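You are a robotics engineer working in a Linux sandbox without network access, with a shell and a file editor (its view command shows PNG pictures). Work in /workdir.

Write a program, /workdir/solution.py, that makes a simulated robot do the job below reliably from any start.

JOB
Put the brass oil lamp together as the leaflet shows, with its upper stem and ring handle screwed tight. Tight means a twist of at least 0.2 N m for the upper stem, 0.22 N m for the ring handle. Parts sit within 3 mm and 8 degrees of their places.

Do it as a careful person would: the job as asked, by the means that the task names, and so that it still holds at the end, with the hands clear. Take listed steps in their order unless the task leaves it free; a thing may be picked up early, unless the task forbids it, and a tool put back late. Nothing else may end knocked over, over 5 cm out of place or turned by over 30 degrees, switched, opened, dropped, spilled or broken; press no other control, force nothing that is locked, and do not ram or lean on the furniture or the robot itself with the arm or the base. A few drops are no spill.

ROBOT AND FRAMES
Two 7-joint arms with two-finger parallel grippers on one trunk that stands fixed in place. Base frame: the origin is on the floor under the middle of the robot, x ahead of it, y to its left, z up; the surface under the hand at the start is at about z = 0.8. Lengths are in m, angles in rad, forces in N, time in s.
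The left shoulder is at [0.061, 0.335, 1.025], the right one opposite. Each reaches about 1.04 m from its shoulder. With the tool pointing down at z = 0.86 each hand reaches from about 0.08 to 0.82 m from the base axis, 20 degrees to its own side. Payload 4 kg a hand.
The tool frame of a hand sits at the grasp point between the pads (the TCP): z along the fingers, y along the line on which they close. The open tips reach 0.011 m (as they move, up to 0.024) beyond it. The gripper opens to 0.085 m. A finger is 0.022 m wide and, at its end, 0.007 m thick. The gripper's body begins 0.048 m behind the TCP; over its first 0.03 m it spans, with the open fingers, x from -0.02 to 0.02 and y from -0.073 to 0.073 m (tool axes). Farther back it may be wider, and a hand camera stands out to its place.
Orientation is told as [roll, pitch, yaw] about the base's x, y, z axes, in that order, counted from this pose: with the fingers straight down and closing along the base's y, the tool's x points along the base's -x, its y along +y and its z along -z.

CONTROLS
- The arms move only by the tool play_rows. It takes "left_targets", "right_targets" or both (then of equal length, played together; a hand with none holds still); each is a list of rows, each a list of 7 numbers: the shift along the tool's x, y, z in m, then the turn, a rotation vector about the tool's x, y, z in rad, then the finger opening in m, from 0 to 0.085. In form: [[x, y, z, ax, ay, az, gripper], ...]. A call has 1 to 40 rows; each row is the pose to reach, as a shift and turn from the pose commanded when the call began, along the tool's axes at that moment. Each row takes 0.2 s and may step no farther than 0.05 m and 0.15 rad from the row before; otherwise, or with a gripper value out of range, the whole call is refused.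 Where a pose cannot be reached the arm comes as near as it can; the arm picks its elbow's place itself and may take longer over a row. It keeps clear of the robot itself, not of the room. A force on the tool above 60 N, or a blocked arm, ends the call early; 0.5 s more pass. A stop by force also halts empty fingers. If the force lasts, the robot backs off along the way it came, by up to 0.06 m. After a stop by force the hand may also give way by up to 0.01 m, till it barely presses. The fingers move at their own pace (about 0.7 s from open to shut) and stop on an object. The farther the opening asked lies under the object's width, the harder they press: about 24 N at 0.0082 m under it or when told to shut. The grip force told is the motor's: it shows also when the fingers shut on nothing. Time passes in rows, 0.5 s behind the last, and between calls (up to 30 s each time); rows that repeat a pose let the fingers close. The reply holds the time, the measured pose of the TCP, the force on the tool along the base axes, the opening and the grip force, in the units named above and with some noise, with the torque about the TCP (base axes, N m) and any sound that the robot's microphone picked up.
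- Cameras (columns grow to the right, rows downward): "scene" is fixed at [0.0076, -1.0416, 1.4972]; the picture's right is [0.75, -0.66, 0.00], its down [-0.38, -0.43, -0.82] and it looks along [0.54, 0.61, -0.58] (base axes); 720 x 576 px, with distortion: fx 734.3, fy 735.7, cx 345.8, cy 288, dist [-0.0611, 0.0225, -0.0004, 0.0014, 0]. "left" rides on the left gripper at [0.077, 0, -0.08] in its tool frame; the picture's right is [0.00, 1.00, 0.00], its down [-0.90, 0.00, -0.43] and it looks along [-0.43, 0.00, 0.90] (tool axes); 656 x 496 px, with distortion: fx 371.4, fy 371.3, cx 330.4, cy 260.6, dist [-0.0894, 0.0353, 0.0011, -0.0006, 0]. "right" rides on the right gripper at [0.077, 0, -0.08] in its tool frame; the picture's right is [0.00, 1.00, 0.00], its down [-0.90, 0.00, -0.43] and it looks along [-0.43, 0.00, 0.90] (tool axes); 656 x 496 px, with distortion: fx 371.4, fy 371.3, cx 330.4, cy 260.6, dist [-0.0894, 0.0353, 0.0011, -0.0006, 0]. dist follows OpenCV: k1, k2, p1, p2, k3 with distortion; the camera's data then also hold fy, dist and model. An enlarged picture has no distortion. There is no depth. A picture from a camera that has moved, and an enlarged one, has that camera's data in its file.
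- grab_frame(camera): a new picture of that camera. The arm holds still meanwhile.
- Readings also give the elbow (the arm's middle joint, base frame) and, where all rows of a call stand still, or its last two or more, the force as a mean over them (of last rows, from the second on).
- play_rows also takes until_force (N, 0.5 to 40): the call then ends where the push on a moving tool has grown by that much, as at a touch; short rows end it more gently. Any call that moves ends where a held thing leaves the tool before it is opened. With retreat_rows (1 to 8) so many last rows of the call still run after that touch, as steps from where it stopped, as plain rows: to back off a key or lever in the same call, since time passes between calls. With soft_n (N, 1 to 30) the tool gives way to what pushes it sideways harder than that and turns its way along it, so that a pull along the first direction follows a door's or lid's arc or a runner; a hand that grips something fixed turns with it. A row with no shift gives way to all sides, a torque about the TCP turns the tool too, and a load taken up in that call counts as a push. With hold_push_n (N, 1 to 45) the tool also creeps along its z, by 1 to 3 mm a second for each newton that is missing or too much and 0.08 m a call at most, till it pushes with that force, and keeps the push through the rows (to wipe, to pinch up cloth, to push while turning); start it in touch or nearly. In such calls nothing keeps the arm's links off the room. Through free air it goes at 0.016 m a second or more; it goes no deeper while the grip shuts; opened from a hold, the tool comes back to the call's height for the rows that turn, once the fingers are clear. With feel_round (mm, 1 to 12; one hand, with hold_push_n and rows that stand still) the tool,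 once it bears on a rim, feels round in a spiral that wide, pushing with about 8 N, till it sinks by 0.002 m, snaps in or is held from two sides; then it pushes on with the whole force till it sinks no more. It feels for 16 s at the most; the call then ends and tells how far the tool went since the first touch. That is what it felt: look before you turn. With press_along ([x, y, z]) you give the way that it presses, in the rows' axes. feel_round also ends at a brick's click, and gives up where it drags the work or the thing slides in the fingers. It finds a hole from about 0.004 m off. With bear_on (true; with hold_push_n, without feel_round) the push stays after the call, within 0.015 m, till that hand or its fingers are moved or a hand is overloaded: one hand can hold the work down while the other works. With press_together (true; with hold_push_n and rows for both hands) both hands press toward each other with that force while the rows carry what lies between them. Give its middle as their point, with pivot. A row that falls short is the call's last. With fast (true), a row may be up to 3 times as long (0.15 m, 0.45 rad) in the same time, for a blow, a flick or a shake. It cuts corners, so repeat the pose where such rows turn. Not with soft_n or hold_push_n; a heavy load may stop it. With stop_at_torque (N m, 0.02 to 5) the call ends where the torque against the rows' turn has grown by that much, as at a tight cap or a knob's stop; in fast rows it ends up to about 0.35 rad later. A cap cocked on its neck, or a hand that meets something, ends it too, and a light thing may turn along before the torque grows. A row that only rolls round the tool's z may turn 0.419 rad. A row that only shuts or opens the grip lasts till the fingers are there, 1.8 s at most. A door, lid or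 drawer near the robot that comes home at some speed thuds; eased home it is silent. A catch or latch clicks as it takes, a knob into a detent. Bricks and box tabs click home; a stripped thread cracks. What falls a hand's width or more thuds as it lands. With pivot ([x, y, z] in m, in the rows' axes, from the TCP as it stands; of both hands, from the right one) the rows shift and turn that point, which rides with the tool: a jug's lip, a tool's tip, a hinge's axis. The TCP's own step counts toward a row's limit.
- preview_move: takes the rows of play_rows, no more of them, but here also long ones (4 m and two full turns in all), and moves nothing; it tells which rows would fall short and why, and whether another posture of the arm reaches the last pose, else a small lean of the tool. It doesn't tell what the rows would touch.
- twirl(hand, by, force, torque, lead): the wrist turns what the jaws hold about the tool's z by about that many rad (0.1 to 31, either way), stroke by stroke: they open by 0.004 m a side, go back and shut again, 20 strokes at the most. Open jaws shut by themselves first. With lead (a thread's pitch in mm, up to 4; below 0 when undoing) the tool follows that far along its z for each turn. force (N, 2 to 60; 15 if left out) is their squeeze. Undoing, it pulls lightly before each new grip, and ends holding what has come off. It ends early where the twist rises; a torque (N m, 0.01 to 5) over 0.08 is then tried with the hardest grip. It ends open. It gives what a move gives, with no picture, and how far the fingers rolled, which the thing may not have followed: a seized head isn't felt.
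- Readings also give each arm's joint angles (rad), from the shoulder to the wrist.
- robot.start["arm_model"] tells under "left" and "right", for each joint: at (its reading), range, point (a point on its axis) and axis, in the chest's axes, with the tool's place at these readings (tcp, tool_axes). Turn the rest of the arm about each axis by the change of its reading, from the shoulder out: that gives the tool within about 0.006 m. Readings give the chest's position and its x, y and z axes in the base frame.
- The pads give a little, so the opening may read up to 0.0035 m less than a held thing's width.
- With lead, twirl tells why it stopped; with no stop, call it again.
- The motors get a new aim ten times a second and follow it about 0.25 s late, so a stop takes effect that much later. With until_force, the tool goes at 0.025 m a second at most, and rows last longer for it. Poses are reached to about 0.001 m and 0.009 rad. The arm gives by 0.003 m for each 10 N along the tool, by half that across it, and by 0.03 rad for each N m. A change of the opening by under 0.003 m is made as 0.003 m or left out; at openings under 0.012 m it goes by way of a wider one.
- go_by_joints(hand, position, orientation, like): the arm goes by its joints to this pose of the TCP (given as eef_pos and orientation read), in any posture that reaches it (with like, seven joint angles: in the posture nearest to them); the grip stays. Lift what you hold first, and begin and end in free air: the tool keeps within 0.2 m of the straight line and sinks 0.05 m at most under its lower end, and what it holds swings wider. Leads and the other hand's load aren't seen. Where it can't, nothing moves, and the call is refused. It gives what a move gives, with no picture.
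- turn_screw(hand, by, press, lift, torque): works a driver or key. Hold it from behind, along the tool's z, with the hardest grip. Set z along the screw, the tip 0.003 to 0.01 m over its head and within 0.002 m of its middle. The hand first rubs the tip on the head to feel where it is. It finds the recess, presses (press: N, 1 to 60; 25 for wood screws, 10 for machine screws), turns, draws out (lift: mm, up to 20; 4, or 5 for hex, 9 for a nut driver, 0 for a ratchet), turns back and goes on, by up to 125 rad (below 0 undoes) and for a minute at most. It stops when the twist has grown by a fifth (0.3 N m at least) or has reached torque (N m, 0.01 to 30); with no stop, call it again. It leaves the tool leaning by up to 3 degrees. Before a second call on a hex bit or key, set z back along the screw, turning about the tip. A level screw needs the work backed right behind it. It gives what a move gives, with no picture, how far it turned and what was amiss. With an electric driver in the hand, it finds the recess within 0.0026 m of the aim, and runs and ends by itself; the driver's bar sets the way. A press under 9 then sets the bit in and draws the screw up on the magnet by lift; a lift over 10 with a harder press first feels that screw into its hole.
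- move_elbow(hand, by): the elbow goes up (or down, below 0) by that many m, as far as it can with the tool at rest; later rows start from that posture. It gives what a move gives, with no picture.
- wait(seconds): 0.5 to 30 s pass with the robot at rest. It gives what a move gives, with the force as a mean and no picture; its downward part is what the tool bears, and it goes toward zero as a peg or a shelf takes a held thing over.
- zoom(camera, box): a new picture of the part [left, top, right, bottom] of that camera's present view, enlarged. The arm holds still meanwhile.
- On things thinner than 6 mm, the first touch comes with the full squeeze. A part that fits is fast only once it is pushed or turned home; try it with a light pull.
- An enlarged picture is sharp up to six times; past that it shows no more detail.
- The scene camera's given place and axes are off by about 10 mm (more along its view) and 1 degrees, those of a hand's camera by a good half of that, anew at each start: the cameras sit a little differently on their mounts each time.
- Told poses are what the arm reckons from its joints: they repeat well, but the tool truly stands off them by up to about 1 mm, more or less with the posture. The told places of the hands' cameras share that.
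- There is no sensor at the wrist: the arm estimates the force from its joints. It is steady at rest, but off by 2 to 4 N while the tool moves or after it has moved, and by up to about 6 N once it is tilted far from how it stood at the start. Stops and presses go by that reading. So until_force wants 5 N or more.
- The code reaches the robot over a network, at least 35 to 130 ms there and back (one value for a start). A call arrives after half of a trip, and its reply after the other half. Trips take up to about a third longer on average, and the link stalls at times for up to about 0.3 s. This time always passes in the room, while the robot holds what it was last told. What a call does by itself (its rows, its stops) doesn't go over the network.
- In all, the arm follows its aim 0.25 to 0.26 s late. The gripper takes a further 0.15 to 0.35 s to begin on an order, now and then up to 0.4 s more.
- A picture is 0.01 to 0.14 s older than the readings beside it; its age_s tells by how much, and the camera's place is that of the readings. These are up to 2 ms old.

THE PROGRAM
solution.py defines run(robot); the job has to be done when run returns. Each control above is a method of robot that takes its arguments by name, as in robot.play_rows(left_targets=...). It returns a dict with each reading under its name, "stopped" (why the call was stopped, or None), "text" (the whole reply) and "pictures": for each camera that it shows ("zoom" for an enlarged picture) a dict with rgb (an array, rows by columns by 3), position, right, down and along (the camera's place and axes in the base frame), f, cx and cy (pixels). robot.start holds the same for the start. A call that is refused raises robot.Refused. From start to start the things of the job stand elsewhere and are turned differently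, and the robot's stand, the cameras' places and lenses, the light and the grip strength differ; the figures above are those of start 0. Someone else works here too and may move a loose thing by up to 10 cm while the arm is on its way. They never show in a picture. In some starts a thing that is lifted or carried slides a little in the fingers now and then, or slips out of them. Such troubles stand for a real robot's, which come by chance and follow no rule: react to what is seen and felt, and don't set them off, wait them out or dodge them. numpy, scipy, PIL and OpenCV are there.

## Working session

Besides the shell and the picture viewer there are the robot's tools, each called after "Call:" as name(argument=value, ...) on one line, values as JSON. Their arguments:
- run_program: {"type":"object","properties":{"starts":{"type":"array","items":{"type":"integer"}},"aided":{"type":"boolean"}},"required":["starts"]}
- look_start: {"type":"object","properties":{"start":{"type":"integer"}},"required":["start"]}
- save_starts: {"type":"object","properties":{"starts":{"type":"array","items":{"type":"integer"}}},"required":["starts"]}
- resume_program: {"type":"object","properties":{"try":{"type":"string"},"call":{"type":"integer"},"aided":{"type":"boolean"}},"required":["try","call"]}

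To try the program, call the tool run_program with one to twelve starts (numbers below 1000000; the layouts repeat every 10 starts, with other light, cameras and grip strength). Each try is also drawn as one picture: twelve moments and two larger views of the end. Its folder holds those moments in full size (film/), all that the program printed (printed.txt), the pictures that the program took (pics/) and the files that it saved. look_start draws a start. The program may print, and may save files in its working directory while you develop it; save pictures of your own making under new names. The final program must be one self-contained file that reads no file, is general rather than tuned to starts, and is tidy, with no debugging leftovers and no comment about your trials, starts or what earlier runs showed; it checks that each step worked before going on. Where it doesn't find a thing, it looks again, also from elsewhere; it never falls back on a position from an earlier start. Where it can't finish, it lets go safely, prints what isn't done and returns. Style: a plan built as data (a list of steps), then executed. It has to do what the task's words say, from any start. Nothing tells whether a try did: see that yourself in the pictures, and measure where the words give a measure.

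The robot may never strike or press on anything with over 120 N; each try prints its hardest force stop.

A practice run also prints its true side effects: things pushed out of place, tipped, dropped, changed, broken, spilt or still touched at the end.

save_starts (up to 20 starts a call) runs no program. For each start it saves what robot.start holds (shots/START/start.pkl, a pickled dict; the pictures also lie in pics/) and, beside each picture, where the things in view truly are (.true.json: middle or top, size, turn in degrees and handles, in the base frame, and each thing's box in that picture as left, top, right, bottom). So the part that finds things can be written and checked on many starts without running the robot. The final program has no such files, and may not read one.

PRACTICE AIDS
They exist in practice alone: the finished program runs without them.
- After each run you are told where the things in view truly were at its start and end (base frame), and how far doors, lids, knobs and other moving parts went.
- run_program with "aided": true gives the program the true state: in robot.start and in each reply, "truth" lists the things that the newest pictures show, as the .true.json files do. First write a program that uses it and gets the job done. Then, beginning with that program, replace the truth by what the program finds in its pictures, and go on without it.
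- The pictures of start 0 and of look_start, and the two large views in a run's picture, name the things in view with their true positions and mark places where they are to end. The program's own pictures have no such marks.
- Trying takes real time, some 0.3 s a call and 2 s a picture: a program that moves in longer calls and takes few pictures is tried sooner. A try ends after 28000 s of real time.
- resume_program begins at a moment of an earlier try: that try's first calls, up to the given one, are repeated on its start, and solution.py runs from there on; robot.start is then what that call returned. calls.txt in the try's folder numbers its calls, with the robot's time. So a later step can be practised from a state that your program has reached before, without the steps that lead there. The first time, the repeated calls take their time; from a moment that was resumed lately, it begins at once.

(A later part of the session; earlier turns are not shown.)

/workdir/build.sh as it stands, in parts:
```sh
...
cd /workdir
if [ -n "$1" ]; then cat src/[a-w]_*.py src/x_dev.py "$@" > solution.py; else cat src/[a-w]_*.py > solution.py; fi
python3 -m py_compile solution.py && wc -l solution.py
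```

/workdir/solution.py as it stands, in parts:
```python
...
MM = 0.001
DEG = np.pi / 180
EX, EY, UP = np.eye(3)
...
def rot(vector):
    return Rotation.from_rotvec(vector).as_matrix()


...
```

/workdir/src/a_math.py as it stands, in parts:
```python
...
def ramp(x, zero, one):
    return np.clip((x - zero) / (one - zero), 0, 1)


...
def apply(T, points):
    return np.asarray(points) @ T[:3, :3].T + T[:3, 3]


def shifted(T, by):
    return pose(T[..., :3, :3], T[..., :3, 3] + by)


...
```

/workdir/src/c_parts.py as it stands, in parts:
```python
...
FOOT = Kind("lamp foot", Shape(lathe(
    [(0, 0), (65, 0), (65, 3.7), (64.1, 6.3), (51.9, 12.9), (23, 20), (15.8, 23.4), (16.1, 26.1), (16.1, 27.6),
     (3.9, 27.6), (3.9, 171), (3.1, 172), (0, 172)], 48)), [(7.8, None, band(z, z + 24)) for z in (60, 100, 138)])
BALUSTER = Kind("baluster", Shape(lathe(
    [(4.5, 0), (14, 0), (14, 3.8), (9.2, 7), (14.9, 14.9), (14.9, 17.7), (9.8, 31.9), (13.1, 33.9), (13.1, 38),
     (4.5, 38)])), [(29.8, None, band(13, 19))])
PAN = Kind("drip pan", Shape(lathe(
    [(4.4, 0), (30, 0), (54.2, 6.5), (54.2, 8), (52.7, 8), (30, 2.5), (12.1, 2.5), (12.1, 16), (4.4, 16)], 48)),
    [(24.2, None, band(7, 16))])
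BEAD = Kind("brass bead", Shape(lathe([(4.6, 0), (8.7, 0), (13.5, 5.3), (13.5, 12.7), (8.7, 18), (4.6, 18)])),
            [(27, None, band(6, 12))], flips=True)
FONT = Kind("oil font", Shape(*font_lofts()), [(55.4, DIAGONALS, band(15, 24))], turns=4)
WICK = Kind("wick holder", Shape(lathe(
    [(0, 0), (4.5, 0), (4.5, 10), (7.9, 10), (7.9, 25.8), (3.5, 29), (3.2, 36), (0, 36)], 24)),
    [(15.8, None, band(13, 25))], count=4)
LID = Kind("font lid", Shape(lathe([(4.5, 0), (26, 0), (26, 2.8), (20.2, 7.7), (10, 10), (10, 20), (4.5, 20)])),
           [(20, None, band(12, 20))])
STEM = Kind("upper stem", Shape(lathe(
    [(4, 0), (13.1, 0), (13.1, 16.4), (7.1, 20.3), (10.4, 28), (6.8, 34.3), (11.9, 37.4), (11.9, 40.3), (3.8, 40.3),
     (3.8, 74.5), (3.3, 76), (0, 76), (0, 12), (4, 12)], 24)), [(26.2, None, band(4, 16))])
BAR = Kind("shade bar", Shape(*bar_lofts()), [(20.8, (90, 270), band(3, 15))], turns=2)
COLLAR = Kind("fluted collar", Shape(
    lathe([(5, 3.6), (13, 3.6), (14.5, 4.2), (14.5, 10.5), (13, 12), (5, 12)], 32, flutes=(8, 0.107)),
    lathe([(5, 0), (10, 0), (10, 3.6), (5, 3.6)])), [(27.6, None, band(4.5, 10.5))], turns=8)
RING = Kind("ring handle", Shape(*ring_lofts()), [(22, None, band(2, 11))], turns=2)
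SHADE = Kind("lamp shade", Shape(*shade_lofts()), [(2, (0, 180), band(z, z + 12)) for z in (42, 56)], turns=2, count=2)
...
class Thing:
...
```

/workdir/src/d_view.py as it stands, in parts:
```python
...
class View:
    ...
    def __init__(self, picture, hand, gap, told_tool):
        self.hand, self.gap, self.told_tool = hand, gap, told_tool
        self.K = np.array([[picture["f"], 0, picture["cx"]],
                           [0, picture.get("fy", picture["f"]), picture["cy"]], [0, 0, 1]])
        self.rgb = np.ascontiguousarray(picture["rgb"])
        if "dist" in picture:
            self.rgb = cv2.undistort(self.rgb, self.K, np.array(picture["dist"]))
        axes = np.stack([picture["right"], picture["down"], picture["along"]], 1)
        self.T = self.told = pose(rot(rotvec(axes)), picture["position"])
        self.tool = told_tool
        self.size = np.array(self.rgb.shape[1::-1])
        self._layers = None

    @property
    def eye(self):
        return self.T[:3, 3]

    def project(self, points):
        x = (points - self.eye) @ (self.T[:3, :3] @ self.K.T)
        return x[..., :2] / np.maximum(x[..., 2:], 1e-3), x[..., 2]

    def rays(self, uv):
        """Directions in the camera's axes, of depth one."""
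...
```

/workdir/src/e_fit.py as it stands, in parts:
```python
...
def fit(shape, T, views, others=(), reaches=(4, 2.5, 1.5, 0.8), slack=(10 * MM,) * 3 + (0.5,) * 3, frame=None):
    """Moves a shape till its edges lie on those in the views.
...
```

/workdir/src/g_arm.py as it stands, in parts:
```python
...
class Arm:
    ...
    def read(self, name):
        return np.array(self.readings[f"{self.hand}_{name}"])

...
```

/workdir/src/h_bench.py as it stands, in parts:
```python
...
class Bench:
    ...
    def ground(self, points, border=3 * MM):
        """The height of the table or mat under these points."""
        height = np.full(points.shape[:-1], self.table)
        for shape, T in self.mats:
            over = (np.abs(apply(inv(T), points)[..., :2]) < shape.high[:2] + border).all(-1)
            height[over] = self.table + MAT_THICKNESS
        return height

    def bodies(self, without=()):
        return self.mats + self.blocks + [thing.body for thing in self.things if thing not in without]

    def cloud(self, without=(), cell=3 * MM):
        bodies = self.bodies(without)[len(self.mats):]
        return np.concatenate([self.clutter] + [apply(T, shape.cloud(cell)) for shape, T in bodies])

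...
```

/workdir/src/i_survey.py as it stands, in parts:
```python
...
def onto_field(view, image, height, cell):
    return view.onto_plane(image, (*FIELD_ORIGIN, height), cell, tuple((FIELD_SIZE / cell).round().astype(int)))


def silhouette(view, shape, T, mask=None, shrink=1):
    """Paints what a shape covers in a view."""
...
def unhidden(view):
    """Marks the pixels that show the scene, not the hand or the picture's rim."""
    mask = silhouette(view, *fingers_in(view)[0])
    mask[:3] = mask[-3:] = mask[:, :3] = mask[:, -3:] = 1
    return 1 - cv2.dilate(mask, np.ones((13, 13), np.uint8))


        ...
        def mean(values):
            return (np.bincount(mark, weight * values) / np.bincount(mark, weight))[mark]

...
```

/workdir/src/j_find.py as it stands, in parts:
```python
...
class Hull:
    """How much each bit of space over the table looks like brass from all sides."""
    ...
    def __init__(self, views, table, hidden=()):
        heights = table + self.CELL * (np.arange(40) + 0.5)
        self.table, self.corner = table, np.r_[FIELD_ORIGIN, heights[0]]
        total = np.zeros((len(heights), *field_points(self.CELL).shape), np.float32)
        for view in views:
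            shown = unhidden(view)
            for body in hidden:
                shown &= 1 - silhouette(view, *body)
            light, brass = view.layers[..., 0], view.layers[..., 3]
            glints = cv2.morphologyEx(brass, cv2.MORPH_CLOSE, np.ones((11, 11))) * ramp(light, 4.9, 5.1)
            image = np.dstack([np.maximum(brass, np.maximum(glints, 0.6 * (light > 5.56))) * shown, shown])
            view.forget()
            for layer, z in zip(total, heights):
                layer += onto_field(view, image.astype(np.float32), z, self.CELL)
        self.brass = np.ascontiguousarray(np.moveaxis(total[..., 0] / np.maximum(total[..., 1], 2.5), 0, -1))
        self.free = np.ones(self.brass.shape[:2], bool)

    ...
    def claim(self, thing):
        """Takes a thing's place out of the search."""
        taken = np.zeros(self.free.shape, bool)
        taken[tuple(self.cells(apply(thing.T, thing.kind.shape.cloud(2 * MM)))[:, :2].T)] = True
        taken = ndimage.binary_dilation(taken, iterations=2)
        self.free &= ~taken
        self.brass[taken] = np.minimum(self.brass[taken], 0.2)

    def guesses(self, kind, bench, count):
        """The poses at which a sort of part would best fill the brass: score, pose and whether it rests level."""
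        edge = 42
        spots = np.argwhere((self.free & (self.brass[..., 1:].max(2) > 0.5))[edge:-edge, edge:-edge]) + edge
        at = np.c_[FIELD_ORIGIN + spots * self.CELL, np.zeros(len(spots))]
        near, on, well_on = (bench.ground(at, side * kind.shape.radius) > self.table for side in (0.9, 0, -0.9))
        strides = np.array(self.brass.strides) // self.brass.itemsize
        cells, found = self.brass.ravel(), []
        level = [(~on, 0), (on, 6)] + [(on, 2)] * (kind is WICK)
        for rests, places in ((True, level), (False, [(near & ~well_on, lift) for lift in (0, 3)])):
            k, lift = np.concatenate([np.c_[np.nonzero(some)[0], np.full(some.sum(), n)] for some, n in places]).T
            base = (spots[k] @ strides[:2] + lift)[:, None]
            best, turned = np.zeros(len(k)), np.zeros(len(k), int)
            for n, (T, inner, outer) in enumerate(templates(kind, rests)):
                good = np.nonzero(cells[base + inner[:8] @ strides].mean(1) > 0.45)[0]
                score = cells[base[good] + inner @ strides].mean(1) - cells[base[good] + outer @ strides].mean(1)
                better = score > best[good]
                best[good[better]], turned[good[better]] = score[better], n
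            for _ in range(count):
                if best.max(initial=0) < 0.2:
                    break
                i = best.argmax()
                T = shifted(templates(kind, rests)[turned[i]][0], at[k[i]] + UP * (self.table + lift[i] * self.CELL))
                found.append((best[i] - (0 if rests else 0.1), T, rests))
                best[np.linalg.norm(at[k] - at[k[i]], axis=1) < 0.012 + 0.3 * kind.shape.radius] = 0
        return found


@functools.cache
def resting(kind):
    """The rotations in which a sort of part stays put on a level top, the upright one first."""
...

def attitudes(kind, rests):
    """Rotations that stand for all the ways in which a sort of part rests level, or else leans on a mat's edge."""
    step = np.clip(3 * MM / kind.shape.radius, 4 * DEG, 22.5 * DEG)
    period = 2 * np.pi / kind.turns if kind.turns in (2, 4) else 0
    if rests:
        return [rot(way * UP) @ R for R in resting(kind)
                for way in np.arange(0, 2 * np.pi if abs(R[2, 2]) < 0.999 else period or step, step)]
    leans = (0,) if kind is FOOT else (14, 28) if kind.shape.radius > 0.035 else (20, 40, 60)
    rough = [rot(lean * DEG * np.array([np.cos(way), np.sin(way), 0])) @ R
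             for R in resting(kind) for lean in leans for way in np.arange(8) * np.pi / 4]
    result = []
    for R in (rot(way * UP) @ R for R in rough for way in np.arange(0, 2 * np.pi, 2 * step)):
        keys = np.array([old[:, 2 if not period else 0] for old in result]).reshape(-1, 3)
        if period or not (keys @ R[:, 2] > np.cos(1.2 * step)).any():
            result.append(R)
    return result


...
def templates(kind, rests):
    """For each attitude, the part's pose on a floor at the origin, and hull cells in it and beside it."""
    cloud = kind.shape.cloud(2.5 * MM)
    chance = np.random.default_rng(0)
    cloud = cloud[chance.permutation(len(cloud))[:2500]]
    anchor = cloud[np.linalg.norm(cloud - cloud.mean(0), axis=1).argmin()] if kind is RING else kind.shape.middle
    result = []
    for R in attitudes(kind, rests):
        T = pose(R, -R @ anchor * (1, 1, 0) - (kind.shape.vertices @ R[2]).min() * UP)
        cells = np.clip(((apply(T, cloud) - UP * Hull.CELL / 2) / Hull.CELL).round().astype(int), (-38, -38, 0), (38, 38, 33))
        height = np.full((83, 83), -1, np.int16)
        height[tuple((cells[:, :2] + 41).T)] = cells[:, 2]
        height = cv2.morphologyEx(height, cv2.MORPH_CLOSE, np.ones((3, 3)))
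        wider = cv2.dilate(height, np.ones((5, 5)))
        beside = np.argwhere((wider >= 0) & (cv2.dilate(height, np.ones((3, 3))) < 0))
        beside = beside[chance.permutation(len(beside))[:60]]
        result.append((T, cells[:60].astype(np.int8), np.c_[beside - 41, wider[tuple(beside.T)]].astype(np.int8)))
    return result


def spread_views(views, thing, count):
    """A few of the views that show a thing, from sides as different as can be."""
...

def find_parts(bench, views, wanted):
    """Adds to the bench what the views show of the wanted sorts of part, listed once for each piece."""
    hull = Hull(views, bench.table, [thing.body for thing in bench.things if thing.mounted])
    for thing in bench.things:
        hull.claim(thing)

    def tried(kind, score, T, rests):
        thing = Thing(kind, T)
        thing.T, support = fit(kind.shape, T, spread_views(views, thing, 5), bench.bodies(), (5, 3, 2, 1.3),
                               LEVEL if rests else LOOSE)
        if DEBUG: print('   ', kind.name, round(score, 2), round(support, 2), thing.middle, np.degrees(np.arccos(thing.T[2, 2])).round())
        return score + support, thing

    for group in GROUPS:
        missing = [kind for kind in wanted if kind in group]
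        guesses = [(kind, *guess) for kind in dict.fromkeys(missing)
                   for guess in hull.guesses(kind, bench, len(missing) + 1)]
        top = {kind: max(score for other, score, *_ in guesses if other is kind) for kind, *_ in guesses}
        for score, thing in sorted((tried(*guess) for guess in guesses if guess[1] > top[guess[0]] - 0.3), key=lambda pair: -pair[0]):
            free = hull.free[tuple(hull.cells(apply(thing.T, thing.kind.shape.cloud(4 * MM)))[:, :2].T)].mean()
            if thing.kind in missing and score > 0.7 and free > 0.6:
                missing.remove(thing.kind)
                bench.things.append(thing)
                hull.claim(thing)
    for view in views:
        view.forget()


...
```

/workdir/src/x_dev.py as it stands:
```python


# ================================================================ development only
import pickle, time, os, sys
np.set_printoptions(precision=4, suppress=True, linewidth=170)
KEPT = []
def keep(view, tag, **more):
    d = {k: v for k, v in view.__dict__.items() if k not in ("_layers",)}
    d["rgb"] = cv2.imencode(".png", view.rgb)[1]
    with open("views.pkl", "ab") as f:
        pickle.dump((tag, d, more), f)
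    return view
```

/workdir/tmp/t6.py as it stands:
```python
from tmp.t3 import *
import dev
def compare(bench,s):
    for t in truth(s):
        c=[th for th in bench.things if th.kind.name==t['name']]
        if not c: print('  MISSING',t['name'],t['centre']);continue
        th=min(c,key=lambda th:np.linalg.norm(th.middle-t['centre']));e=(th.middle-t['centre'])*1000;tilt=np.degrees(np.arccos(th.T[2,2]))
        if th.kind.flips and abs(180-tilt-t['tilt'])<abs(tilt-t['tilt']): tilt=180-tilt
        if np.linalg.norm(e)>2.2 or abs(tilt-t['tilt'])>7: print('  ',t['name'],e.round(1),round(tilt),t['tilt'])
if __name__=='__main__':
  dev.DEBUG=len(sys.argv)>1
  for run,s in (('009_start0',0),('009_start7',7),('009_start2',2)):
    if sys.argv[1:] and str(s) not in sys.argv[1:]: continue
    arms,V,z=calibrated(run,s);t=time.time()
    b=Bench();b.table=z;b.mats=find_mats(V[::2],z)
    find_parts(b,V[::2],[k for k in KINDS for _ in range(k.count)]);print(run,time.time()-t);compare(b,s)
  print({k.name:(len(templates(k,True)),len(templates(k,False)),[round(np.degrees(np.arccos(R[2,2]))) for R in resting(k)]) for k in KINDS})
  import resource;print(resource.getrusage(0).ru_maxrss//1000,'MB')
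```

```bash
cd /workdir && python3 - <<'E'
s=open('src/j_find.py').read()
a=s.index('    def guesses');b=s.index('@functools.cache\ndef resting')
s=s[:a]+'''    def guesses(self, kind, bench, rest, leaning, count):
        """The poses at which a sort of part would best fill the brass, resting so or leaning on a mat's edge."""
        edge = 42
        spots = np.argwhere((self.free & (self.brass[..., 1:].max(2) > 0.5))[edge:-edge, edge:-edge]) + edge
        at = np.c_[FIELD_ORIGIN + spots * self.CELL, np.zeros(len(spots))]
        near, on, well_on = (bench.ground(at, side * kind.shape.radius) > self.table for side in (0.9, 0, -0.9))
        places = [(near & ~well_on, 0), (near & ~well_on, 3)] if leaning else [(~on, 0), (on, 6)]
        if kind is WICK and rest == 0 and not leaning:
            places.append((on, 2))
        k, lift = np.concatenate([np.c_[np.nonzero(some)[0], np.full(some.sum(), n)] for some, n in places]).T
        strides, cells = np.array(self.brass.strides) // self.brass.itemsize, self.brass.ravel()
        base = (spots[k] @ strides[:2] + lift)[:, None]
        best, turned = np.zeros(len(k)), np.zeros(len(k), int)
        for n, (T, inner, outer) in enumerate(templates(kind, rest, leaning)):
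            good = np.nonzero(cells[base + inner[:8] @ strides].mean(1) > 0.45)[0]
            score = cells[base[good] + inner @ strides].mean(1) - cells[base[good] + outer @ strides].mean(1)
            better = score > best[good]
            best[good[better]], turned[good[better]] = score[better], n
        found = []
        while len(found) < count and best.max(initial=0) > 0.2:
            i = best.argmax()
            found.append(shifted(templates(kind, rest, leaning)[turned[i]][0], at[k[i]] + UP * (self.table + lift[i] * self.CELL)))
            best[np.linalg.norm(at[k] - at[k[i]], axis=1) < 0.012 + 0.3 * kind.shape.radius] = 0
        return found


'''+s[b:]
a=s.index('def attitudes');b=s.index('    cloud = kind.shape.cloud(2.5 * MM)\n    chance')
s=s[:a]+'''def attitudes(kind, rest, leaning):
    """Rotations that stand for all the ways in which a sort of part rests so, or leans from that on a mat's edge."""
    R = resting(kind)[rest]
    step = np.clip(3 * MM / kind.shape.radius, 4 * DEG, 22.5 * DEG) * (1 + leaning)
    period = 2 * np.pi if abs(R[2, 2]) < 0.999 else 2 * np.pi / kind.turns if kind.turns in (2, 4) else step
    level = [rot(way * UP) @ R for way in np.arange(0, period, step)]
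    leans = (16,) if kind.shape.radius > 0.035 else (20, 40)
    ways = np.arange(0, 2 * np.pi, np.pi / 6 if len(level) == 1 else np.pi / 3)
    return [rot(lean * DEG * np.array([np.cos(way), np.sin(way), 0])) @ R
            for R in level for lean in leans for way in ways] if leaning else level


@functools.cache
def templates(kind, rest, leaning):
    """For each attitude, the part's pose on a floor at the origin, and hull cells in it and beside it."""
'''+s[b:]
s=s.replace('attitudes(kind, rests):','attitudes(kind, rest, leaning):')
a=s.index('def find_parts')
s=s[:a]+'''def overlap(thing, views, others=()):
    """How well a thing's outline and the brass round about cover each other in the views, from 0 to 1."""
    def splat(view, points, corner, scale, size):
        uv = ((view.project(points)[0] - corner) * scale).round().astype(int)
        mask = np.zeros((size, size), np.uint8)
        mask[tuple(uv[((uv >= 0) & (uv < size)).all(1)].T[::-1])] = 1
        return cv2.morphologyEx(mask, cv2.MORPH_CLOSE, np.ones((3, 3)))

    cell = 1 * MM if thing.kind.shape.radius < 0.035 else 1.5 * MM
    size = int(2 * (1.15 * thing.kind.shape.radius + 7 * MM) / cell)
    own = apply(thing.T, thing.kind.shape.cloud(1.5 * cell))
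    near = np.concatenate([np.empty((0, 3))] + [
        apply(T, shape.cloud(2 * MM)) for shape, T in others
        if np.linalg.norm(apply(T, shape.middle) - thing.middle) < shape.radius + size * cell / 2 + 0.02])
    shared, either = 0.0, 1e-9
    for view in views:
        uv, depth = view.project(thing.middle)
        scale = depth / view.K[0, 0] / cell
        corner = uv - size / 2 / scale
        crop = cv2.warpAffine(view.brass, np.c_[np.eye(2) * scale, -corner * scale], (size, size)) / np.float32(255)
        inside, taken = splat(view, own, corner, scale, size), splat(view, near, corner, scale, size)
        counts = crop[..., 1] * (1 - cv2.dilate(taken, np.ones((3, 3))))
        about = cv2.dilate(inside, np.ones((int(12 * MM / cell) | 1,) * 2)) - inside
        shared += (crop[..., 0] * inside * counts).sum()
        either += ((inside + crop[..., 0] * about) * counts).sum() + 0.15 * (inside * taken).sum()
    return shared / either


def find_parts(bench, views, wanted):
    """Adds to the bench what the views show of the wanted sorts of part, listed once for each piece."""
    hull = Hull(views, bench.table, [thing.body for thing in bench.things if thing.mounted])
    for thing in bench.things:
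        hull.claim(thing)

    def candidates(kind, leaning, count):
        others = [thing.body for thing in bench.things]
        rough = [(Thing(kind, T), 0.06 * (rest == 0) - 0.06 * leaning) for rest in range(len(resting(kind)))
                 for T in hull.guesses(kind, bench, rest, leaning, count)]
        rough = [(overlap(thing, spread_views(views, thing, 8), others) + odds, thing, odds) for thing, odds in rough]
        rough.sort(key=lambda guess: -guess[0])
        for score, thing, odds in rough[:count + 2]:
            if score > max(0.2, rough[0][0] - 0.25):
                showing = spread_views(views, thing, 8)
                thing.T, support = fit(kind.shape, thing.T, showing[:5], bench.bodies(), (5, 3, 1.8), LOOSE if leaning else LEVEL)
                if DEBUG: print('   ', kind.name, leaning, round(score, 2), round(overlap(thing, showing, others), 2), round(support, 2), thing.middle, np.degrees(np.arccos(thing.T[2, 2])).round())
                yield overlap(thing, showing, others) + 0.6 * support + odds, thing

    for group in GROUPS:
        missing, pool = [kind for kind in wanted if kind in group], []
        for leaning, enough in ((False, 1.05), (True, 0.62)):
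            for kind in dict.fromkeys(missing):
                pool += candidates(kind, leaning, len(missing) + 1)
            for score, thing in sorted(pool, key=lambda pair: -pair[0]):
                free = hull.free[tuple(hull.cells(apply(thing.T, thing.kind.shape.cloud(4 * MM)))[:, :2].T)].mean()
                if thing.kind in missing and score > enough and free > 0.6:
                    missing.remove(thing.kind)
                    bench.things.append(thing)
                    hull.claim(thing)
    for view in views:
        view.forget()


DEBUG = False
LEVEL, LOOSE = (4 * MM, 4 * MM, 0.5 * MM, 0.005, 0.005, 0.2), (4 * MM,) * 3 + (0.2,) * 3
GROUPS = ((FOOT,), (FONT, PAN), (BAR,), (LID, STEM, RING, SHADE), (BALUSTER, BEAD, COLLAR), (WICK,))
'''
a=s.index('            shown = unhidden(view)\n');b=s.index('        self.brass = np.asc')
s=s[:a]+'''            covered = np.zeros(view.size[::-1], np.uint8)
            for body in hidden:
                silhouette(view, *body, covered)
            for layer, z in zip(total, heights):
                layer += onto_field(view, view.brass * (1 - covered[..., None]), z, self.CELL)
'''+s[b:]
s=s.replace("shape), np.float32)\n        for view","shape), np.uint16)\n        for view")
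s=s.replace("np.maximum(total[..., 1], 2.5), 0, -1))","np.maximum(total[..., 1], np.float32(640)), 0, -1))")
open('src/j_find.py','w').write(s)
s=open('src/d_view.py').read()
a=s.index('    @property\n    def layers')
s=s[:a]+'''    @functools.cached_property
    def layers(self):
        """Lightness, two hues and how much like brass each pixel looks."""
        r, g, b = np.moveaxis(np.log(cv2.GaussianBlur(self.rgb.astype(np.float32), (0, 0), 0.8) + 12), 2, 0)
        warm, yellow = r - g, g - b
        glint, dark = ramp(r, 5.5, 5.57), ramp(g, 4.6, 3.9)
        printed = ramp(g, 4.6, 4.85) * ramp(warm - 0.1 * yellow, 0.13, 0.07) * (1 - glint)
        brass = ramp(yellow + 0.14 * dark, 0.3, 0.46) * ramp(warm + 0.06 * dark, -0.06, 0.0)
        brass *= ramp(warm - 0.5 * yellow, 0.26, 0.14) * (1 - printed)
        return np.dstack([g, warm, yellow, brass]).astype(np.float32)

    @functools.cached_property
    def brass(self):
        """Two bytes a pixel: how much like brass or a glint on brass it looks, and whether it shows the scene."""
        light, brass = self.layers[..., 0], self.layers[..., 3]
        wide = np.ones((int(self.K[0, 0] / 34) | 1,) * 2)
        glints = np.maximum(cv2.morphologyEx(brass, cv2.MORPH_CLOSE, wide) * ramp(light, 4.9, 5.1), 0.6 * (light > 5.56))
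        self.forget()
        return (np.dstack([np.maximum(brass, glints), np.ones_like(brass)]) * unhidden(self)[..., None] * 255).astype(np.uint8)

    def forget(self):
        self.__dict__.pop("layers", None)
'''
s=s.replace("        self._layers = None\n","")
open('src/d_view.py','w').write(s)
s=open('src/x_dev.py').read().replace('("_layers",)','("layers", "brass")');open('src/x_dev.py','w').write(s)
s=open('tmp/t6.py').read().replace("  print({k.name","  #print({k.name");open('tmp/t6.py','w').write(s)
E
python3 -m tmp.t6 0 | cut -c1-90; python3 -m tmp.t6
```

```text
    lamp foot False 0.91 0.88 0.64 [ 0.6505 -0.0598  0.8853] 0.0
    oil font False 0.8 0.74 0.54 [0.6606 0.1098 0.8347] 0.0
    oil font False 0.61 0.56 0.18 [0.9504 0.5317 0.8206] 0.0
    oil font False 0.58 0.59 0.3 [0.6616 0.1079 0.8351] 180.0
    drip pan False 0.88 0.86 0.67 [0.676  0.2395 0.8228] 0.0
    drip pan False 0.8 0.85 0.66 [0.6761 0.2391 0.8222] 180.0
    shade bar False 0.52 0.48 0.64 [ 0.5298 -0.261   0.8231] 0.0
    shade bar False 0.44 0.48 0.64 [ 0.5298 -0.261   0.8231] 180.0
    shade bar False 0.41 0.35 0.2 [ 0.7009 -0.3843  0.8237] 0.0
    shade bar False 0.41 0.44 0.4 [ 0.5306 -0.2592  0.8275] 90.0
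    shade bar True 0.41 0.42 0.23 [ 0.6959 -0.3845  0.8188] 18.0
    shade bar True 0.4 0.49 0.7 [ 0.5299 -0.2613  0.8215] 172.0
    shade bar True 0.4 0.47 0.56 [ 0.5321 -0.2595  0.8228] 74.0
    shade bar True 0.38 0.46 0.53 [ 0.5288 -0.2625  0.8215] 6.0
    lamp shade False 0.69 0.66 0.51 [ 0.6988 -0.2944  0.8519] 0.0
    lamp shade False 0.67 0.64 0.43 [ 0.6985 -0.219   0.8517] 0.0
    lamp shade False 0.62 0.66 0.31 [ 0.5368 -0.0926  0.8021] 91.0
    lamp shade False 0.61 0.57 0.25 [0.8066 0.5264 0.8372] 0.0
    lamp shade False 0.61 0.58 0.21 [0.8453 0.5308 0.8372] 0.0
    lamp shade False 0.6 0.62 0.23 [0.8231 0.5304 0.8254] 81.0
    lamp shade False 0.6 0.61 0.29 [0.8361 0.5321 0.8023] 91.0
    lamp shade False 0.57 0.59 0.23 [0.8793 0.5332 0.835 ] 159.0
    font lid False 0.87 0.83 0.52 [ 0.5367 -0.095   0.8107] 0.0
    font lid False 0.67 0.67 0.29 [ 0.5376 -0.0949  0.8147] 133.0
    font lid False 0.65 0.67 0.18 [0.8305 0.5342 0.8147] 133.0
    font lid False 0.64 0.64 0.28 [ 0.5356 -0.094   0.8107] 180.0
    upper stem False 0.76 0.79 0.58 [ 0.7086 -0.3903  0.8271] 93.0
    upper stem False 0.72 0.67 0.42 [0.5097 0.1689 0.8535] 0.0
    upper stem False 0.66 0.62 0.33 [ 0.7285 -0.4056  0.8385] 0.0
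    upper stem False 0.55 0.55 0.22 [0.8198 0.5233 0.8126] 93.0
    upper stem False 0.53 0.48 0.24 [0.8123 0.518  0.8386] 0.0
    upper stem False 0.53 0.52 0.27 [ 0.7293 -0.4065  0.8274] 93.0
    upper stem False 0.53 0.5 0.29 [ 0.7069 -0.3925  0.8536] 0.0
    upper stem False 0.52 0.52 0.22 [ 0.5487 -0.0998  0.8124] 93.0
    ring handle False 0.64 0.68 0.76 [ 0.5655 -0.3506  0.8229] 101.0
    ring handle False 0.63 0.56 0.23 [0.5119 0.1684 0.8426] 0.0
    ring handle False 0.62 0.56 0.31 [ 0.7017 -0.223   0.8427] 0.0
    ring handle False 0.6 0.54 0.3 [ 0.7023 -0.2912  0.8427] 0.0
    ring handle False 0.59 0.53 0.28 [ 0.7197 -0.399   0.8427] 0.0
    ring handle False 0.57 0.52 0.29 [ 0.5703 -0.3346  0.8429] 0.0
    ring handle False 0.49 0.46 0.28 [0.4778 0.0466 0.8277] 0.0
    ring handle False 0.48 0.48 0.26 [ 0.5352 -0.094   0.8082] 101.0
    lamp shade True 0.63 0.67 0.46 [ 0.7023 -0.2216  0.8478] 13.0
    lamp shade True 0.56 0.56 0.34 [ 0.7007 -0.2913  0.8384] 17.0
    lamp shade True 0.49 0.53 0.31 [ 0.7003 -0.2994  0.8376] 52.0
    lamp shade True 0.49 0.55 0.26 [ 0.7021 -0.2936  0.8483] 171.0
    lamp shade True 0.48 0.53 0.29 [ 0.7015 -0.2897  0.843 ] 117.0
    baluster False 0.73 0.68 0.59 [0.5099 0.169  0.8348] 0.0
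    baluster False 0.65 0.66 0.6 [0.5096 0.1689 0.8343] 180.0
    baluster False 0.56 0.51 0.3 [0.9064 0.4245 0.8196] 0.0
    baluster False 0.55 0.55 0.23 [0.5087 0.1699 0.8302] 95.0
    baluster False 0.52 0.53 0.27 [0.821  0.5221 0.8152] 95.0
    baluster False 0.5 0.5 0.27 [0.9051 0.4243 0.8196] 180.0
    brass bead False 0.74 0.69 0.37 [0.5093 0.1685 0.8245] 0.0
    brass bead False 0.73 0.69 0.57 [ 0.6466 -0.3623  0.8247] 0.0
    brass bead False 0.68 0.69 0.48 [ 0.6454 -0.3612  0.8278] 132.0
    brass bead False 0.68 0.68 0.32 [0.5096 0.169  0.8282] 132.0
    brass bead False 0.67 0.68 0.55 [0.4785 0.0474 0.8138] 90.0
    brass bead False 0.63 0.57 0.31 [0.4747 0.0454 0.8098] 0.0
    fluted collar False 0.71 0.67 0.33 [0.5098 0.1684 0.8214] 0.0
    fluted collar False 0.71 0.7 0.62 [ 0.6457 -0.3628  0.822 ] 0.0
    fluted collar False 0.69 0.72 0.49 [ 0.646  -0.3624  0.8217] 180.0
    fluted collar False 0.65 0.66 0.37 [0.5095 0.1687 0.8214] 180.0
    fluted collar False 0.63 0.67 0.4 [0.4809 0.0445 0.8144] 90.0
    fluted collar False 0.59 0.52 0.27 [0.9087 0.4233 0.8066] 0.0
    brass bead True 0.56 0.59 0.5 [0.4806 0.0476 0.8122] 45.0
    brass bead True 0.52 0.67 0.53 [0.4788 0.0476 0.8124] 71.0
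    brass bead True 0.51 0.67 0.53 [0.4788 0.0475 0.8124] 98.0
    wick holder False 0.55 0.49 0.17 [0.9098 0.4225 0.8187] 0.0
    wick holder False 0.52 0.49 0.24 [0.9169 0.4236 0.8085] 90.0
    wick holder False 0.5 0.45 0.29 [ 0.7979 -0.1972  0.8087] 90.0
    wick holder False 0.49 0.49 0.16 [0.9093 0.4224 0.8186] 180.0
    wick holder False 0.46 0.4 0.57 [0.5708 0.2708 0.8236] 0.0
    wick holder False 0.44 0.38 0.56 [0.5197 0.27   0.8236] 0.0
    wick holder False 0.43 0.38 0.54 [0.5193 0.2195 0.8238] 0.0
009_start0 15.304031610488892
   brass bead [ 0.5  1.4 -0.2] 90 56
   wick holder [-50.7  -0.5   1.8] 0 0
   lamp shade [-1.5  1.   1.7] 0 0
   lamp shade [-1.2  0.6  1.9] 0 0
306 MB
009_start0 14.86374545097351
   brass bead [ 0.5  1.4 -0.2] 90 56
   wick holder [-50.7  -0.5   1.8] 0 0
   lamp shade [-1.5  1.   1.7] 0 0
   lamp shade [-1.2  0.6  1.9] 0 0
009_start7 14.618375539779663
   brass bead [-0.1  1.  -0.2] 43 0
   wick holder [-50.2  -0.2   1.2] 0 0
   font lid [-1.8  0.3  1.5] 0 0
   lamp shade [0.1 1.9 1.7] 0 0
009_start2 14.251061201095581
   lamp foot [-1.7 -1.9  0.2] 0 0
   baluster [-0.7 -1.9  1.2] 0 0
   drip pan [ 0.6 -2.4  0.1] 1 0
   brass bead [-1.  -0.8 -0.5] 67 0
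   oil font [-1.8 -1.4  1. ] 0 0
   wick holder [-0.3 -2.3  0.4] 90 90
   wick holder [-51.4 -50.8   1.2] 0 0
   wick holder [-51.4  -0.8   1.2] 0 0
   shade bar [-2.3 -1.8 -0.4] 0 0
   fluted collar [-1.4 -1.9  2. ] 0 0
   lamp shade [-1.3 -2.6  1.8] 0 0
   lamp shade [-0.1 -3.2 -2.8] 14 0
   upper stem [-2.4 -0.6 -0.2] 93 92
316 MB
```

```bash
cd /workdir && python3 - <<'E'
s=open('src/j_find.py').read()
s=s.replace("overlap(thing, showing, others) + 0.6 * support + odds","overlap(thing, showing, others) + support + odds")
s=s.replace("((False, 1.05), (True, 0.62))","((False, 1.25), (True, 0.8))").replace("len(missing) + 1)","len(missing) + 2 + 4 * (kind is WICK))")
s=s.replace("0.06 * (rest == 0) - 0.06 * leaning","0.08 * (rest == 0) - 0.08 * leaning")
open('src/j_find.py','w').write(s)
s=open('tmp/t6.py').read().replace("np.linalg.norm(e)>2.2","np.linalg.norm(e)>3.5");open('tmp/t6.py','w').write(s)
E
python3 -m tmp.t6
```

```text
009_start0 15.298290729522705
   brass bead [ 0.5  1.4 -0.2] 90 56
009_start7 16.082539796829224
   brass bead [-0.1  1.  -0.2] 43 0
009_start2 14.708526372909546
   brass bead [-1.  -0.8 -0.5] 67 0
   lamp shade [-0.1 -3.2 -2.8] 14 0
314 MB
```

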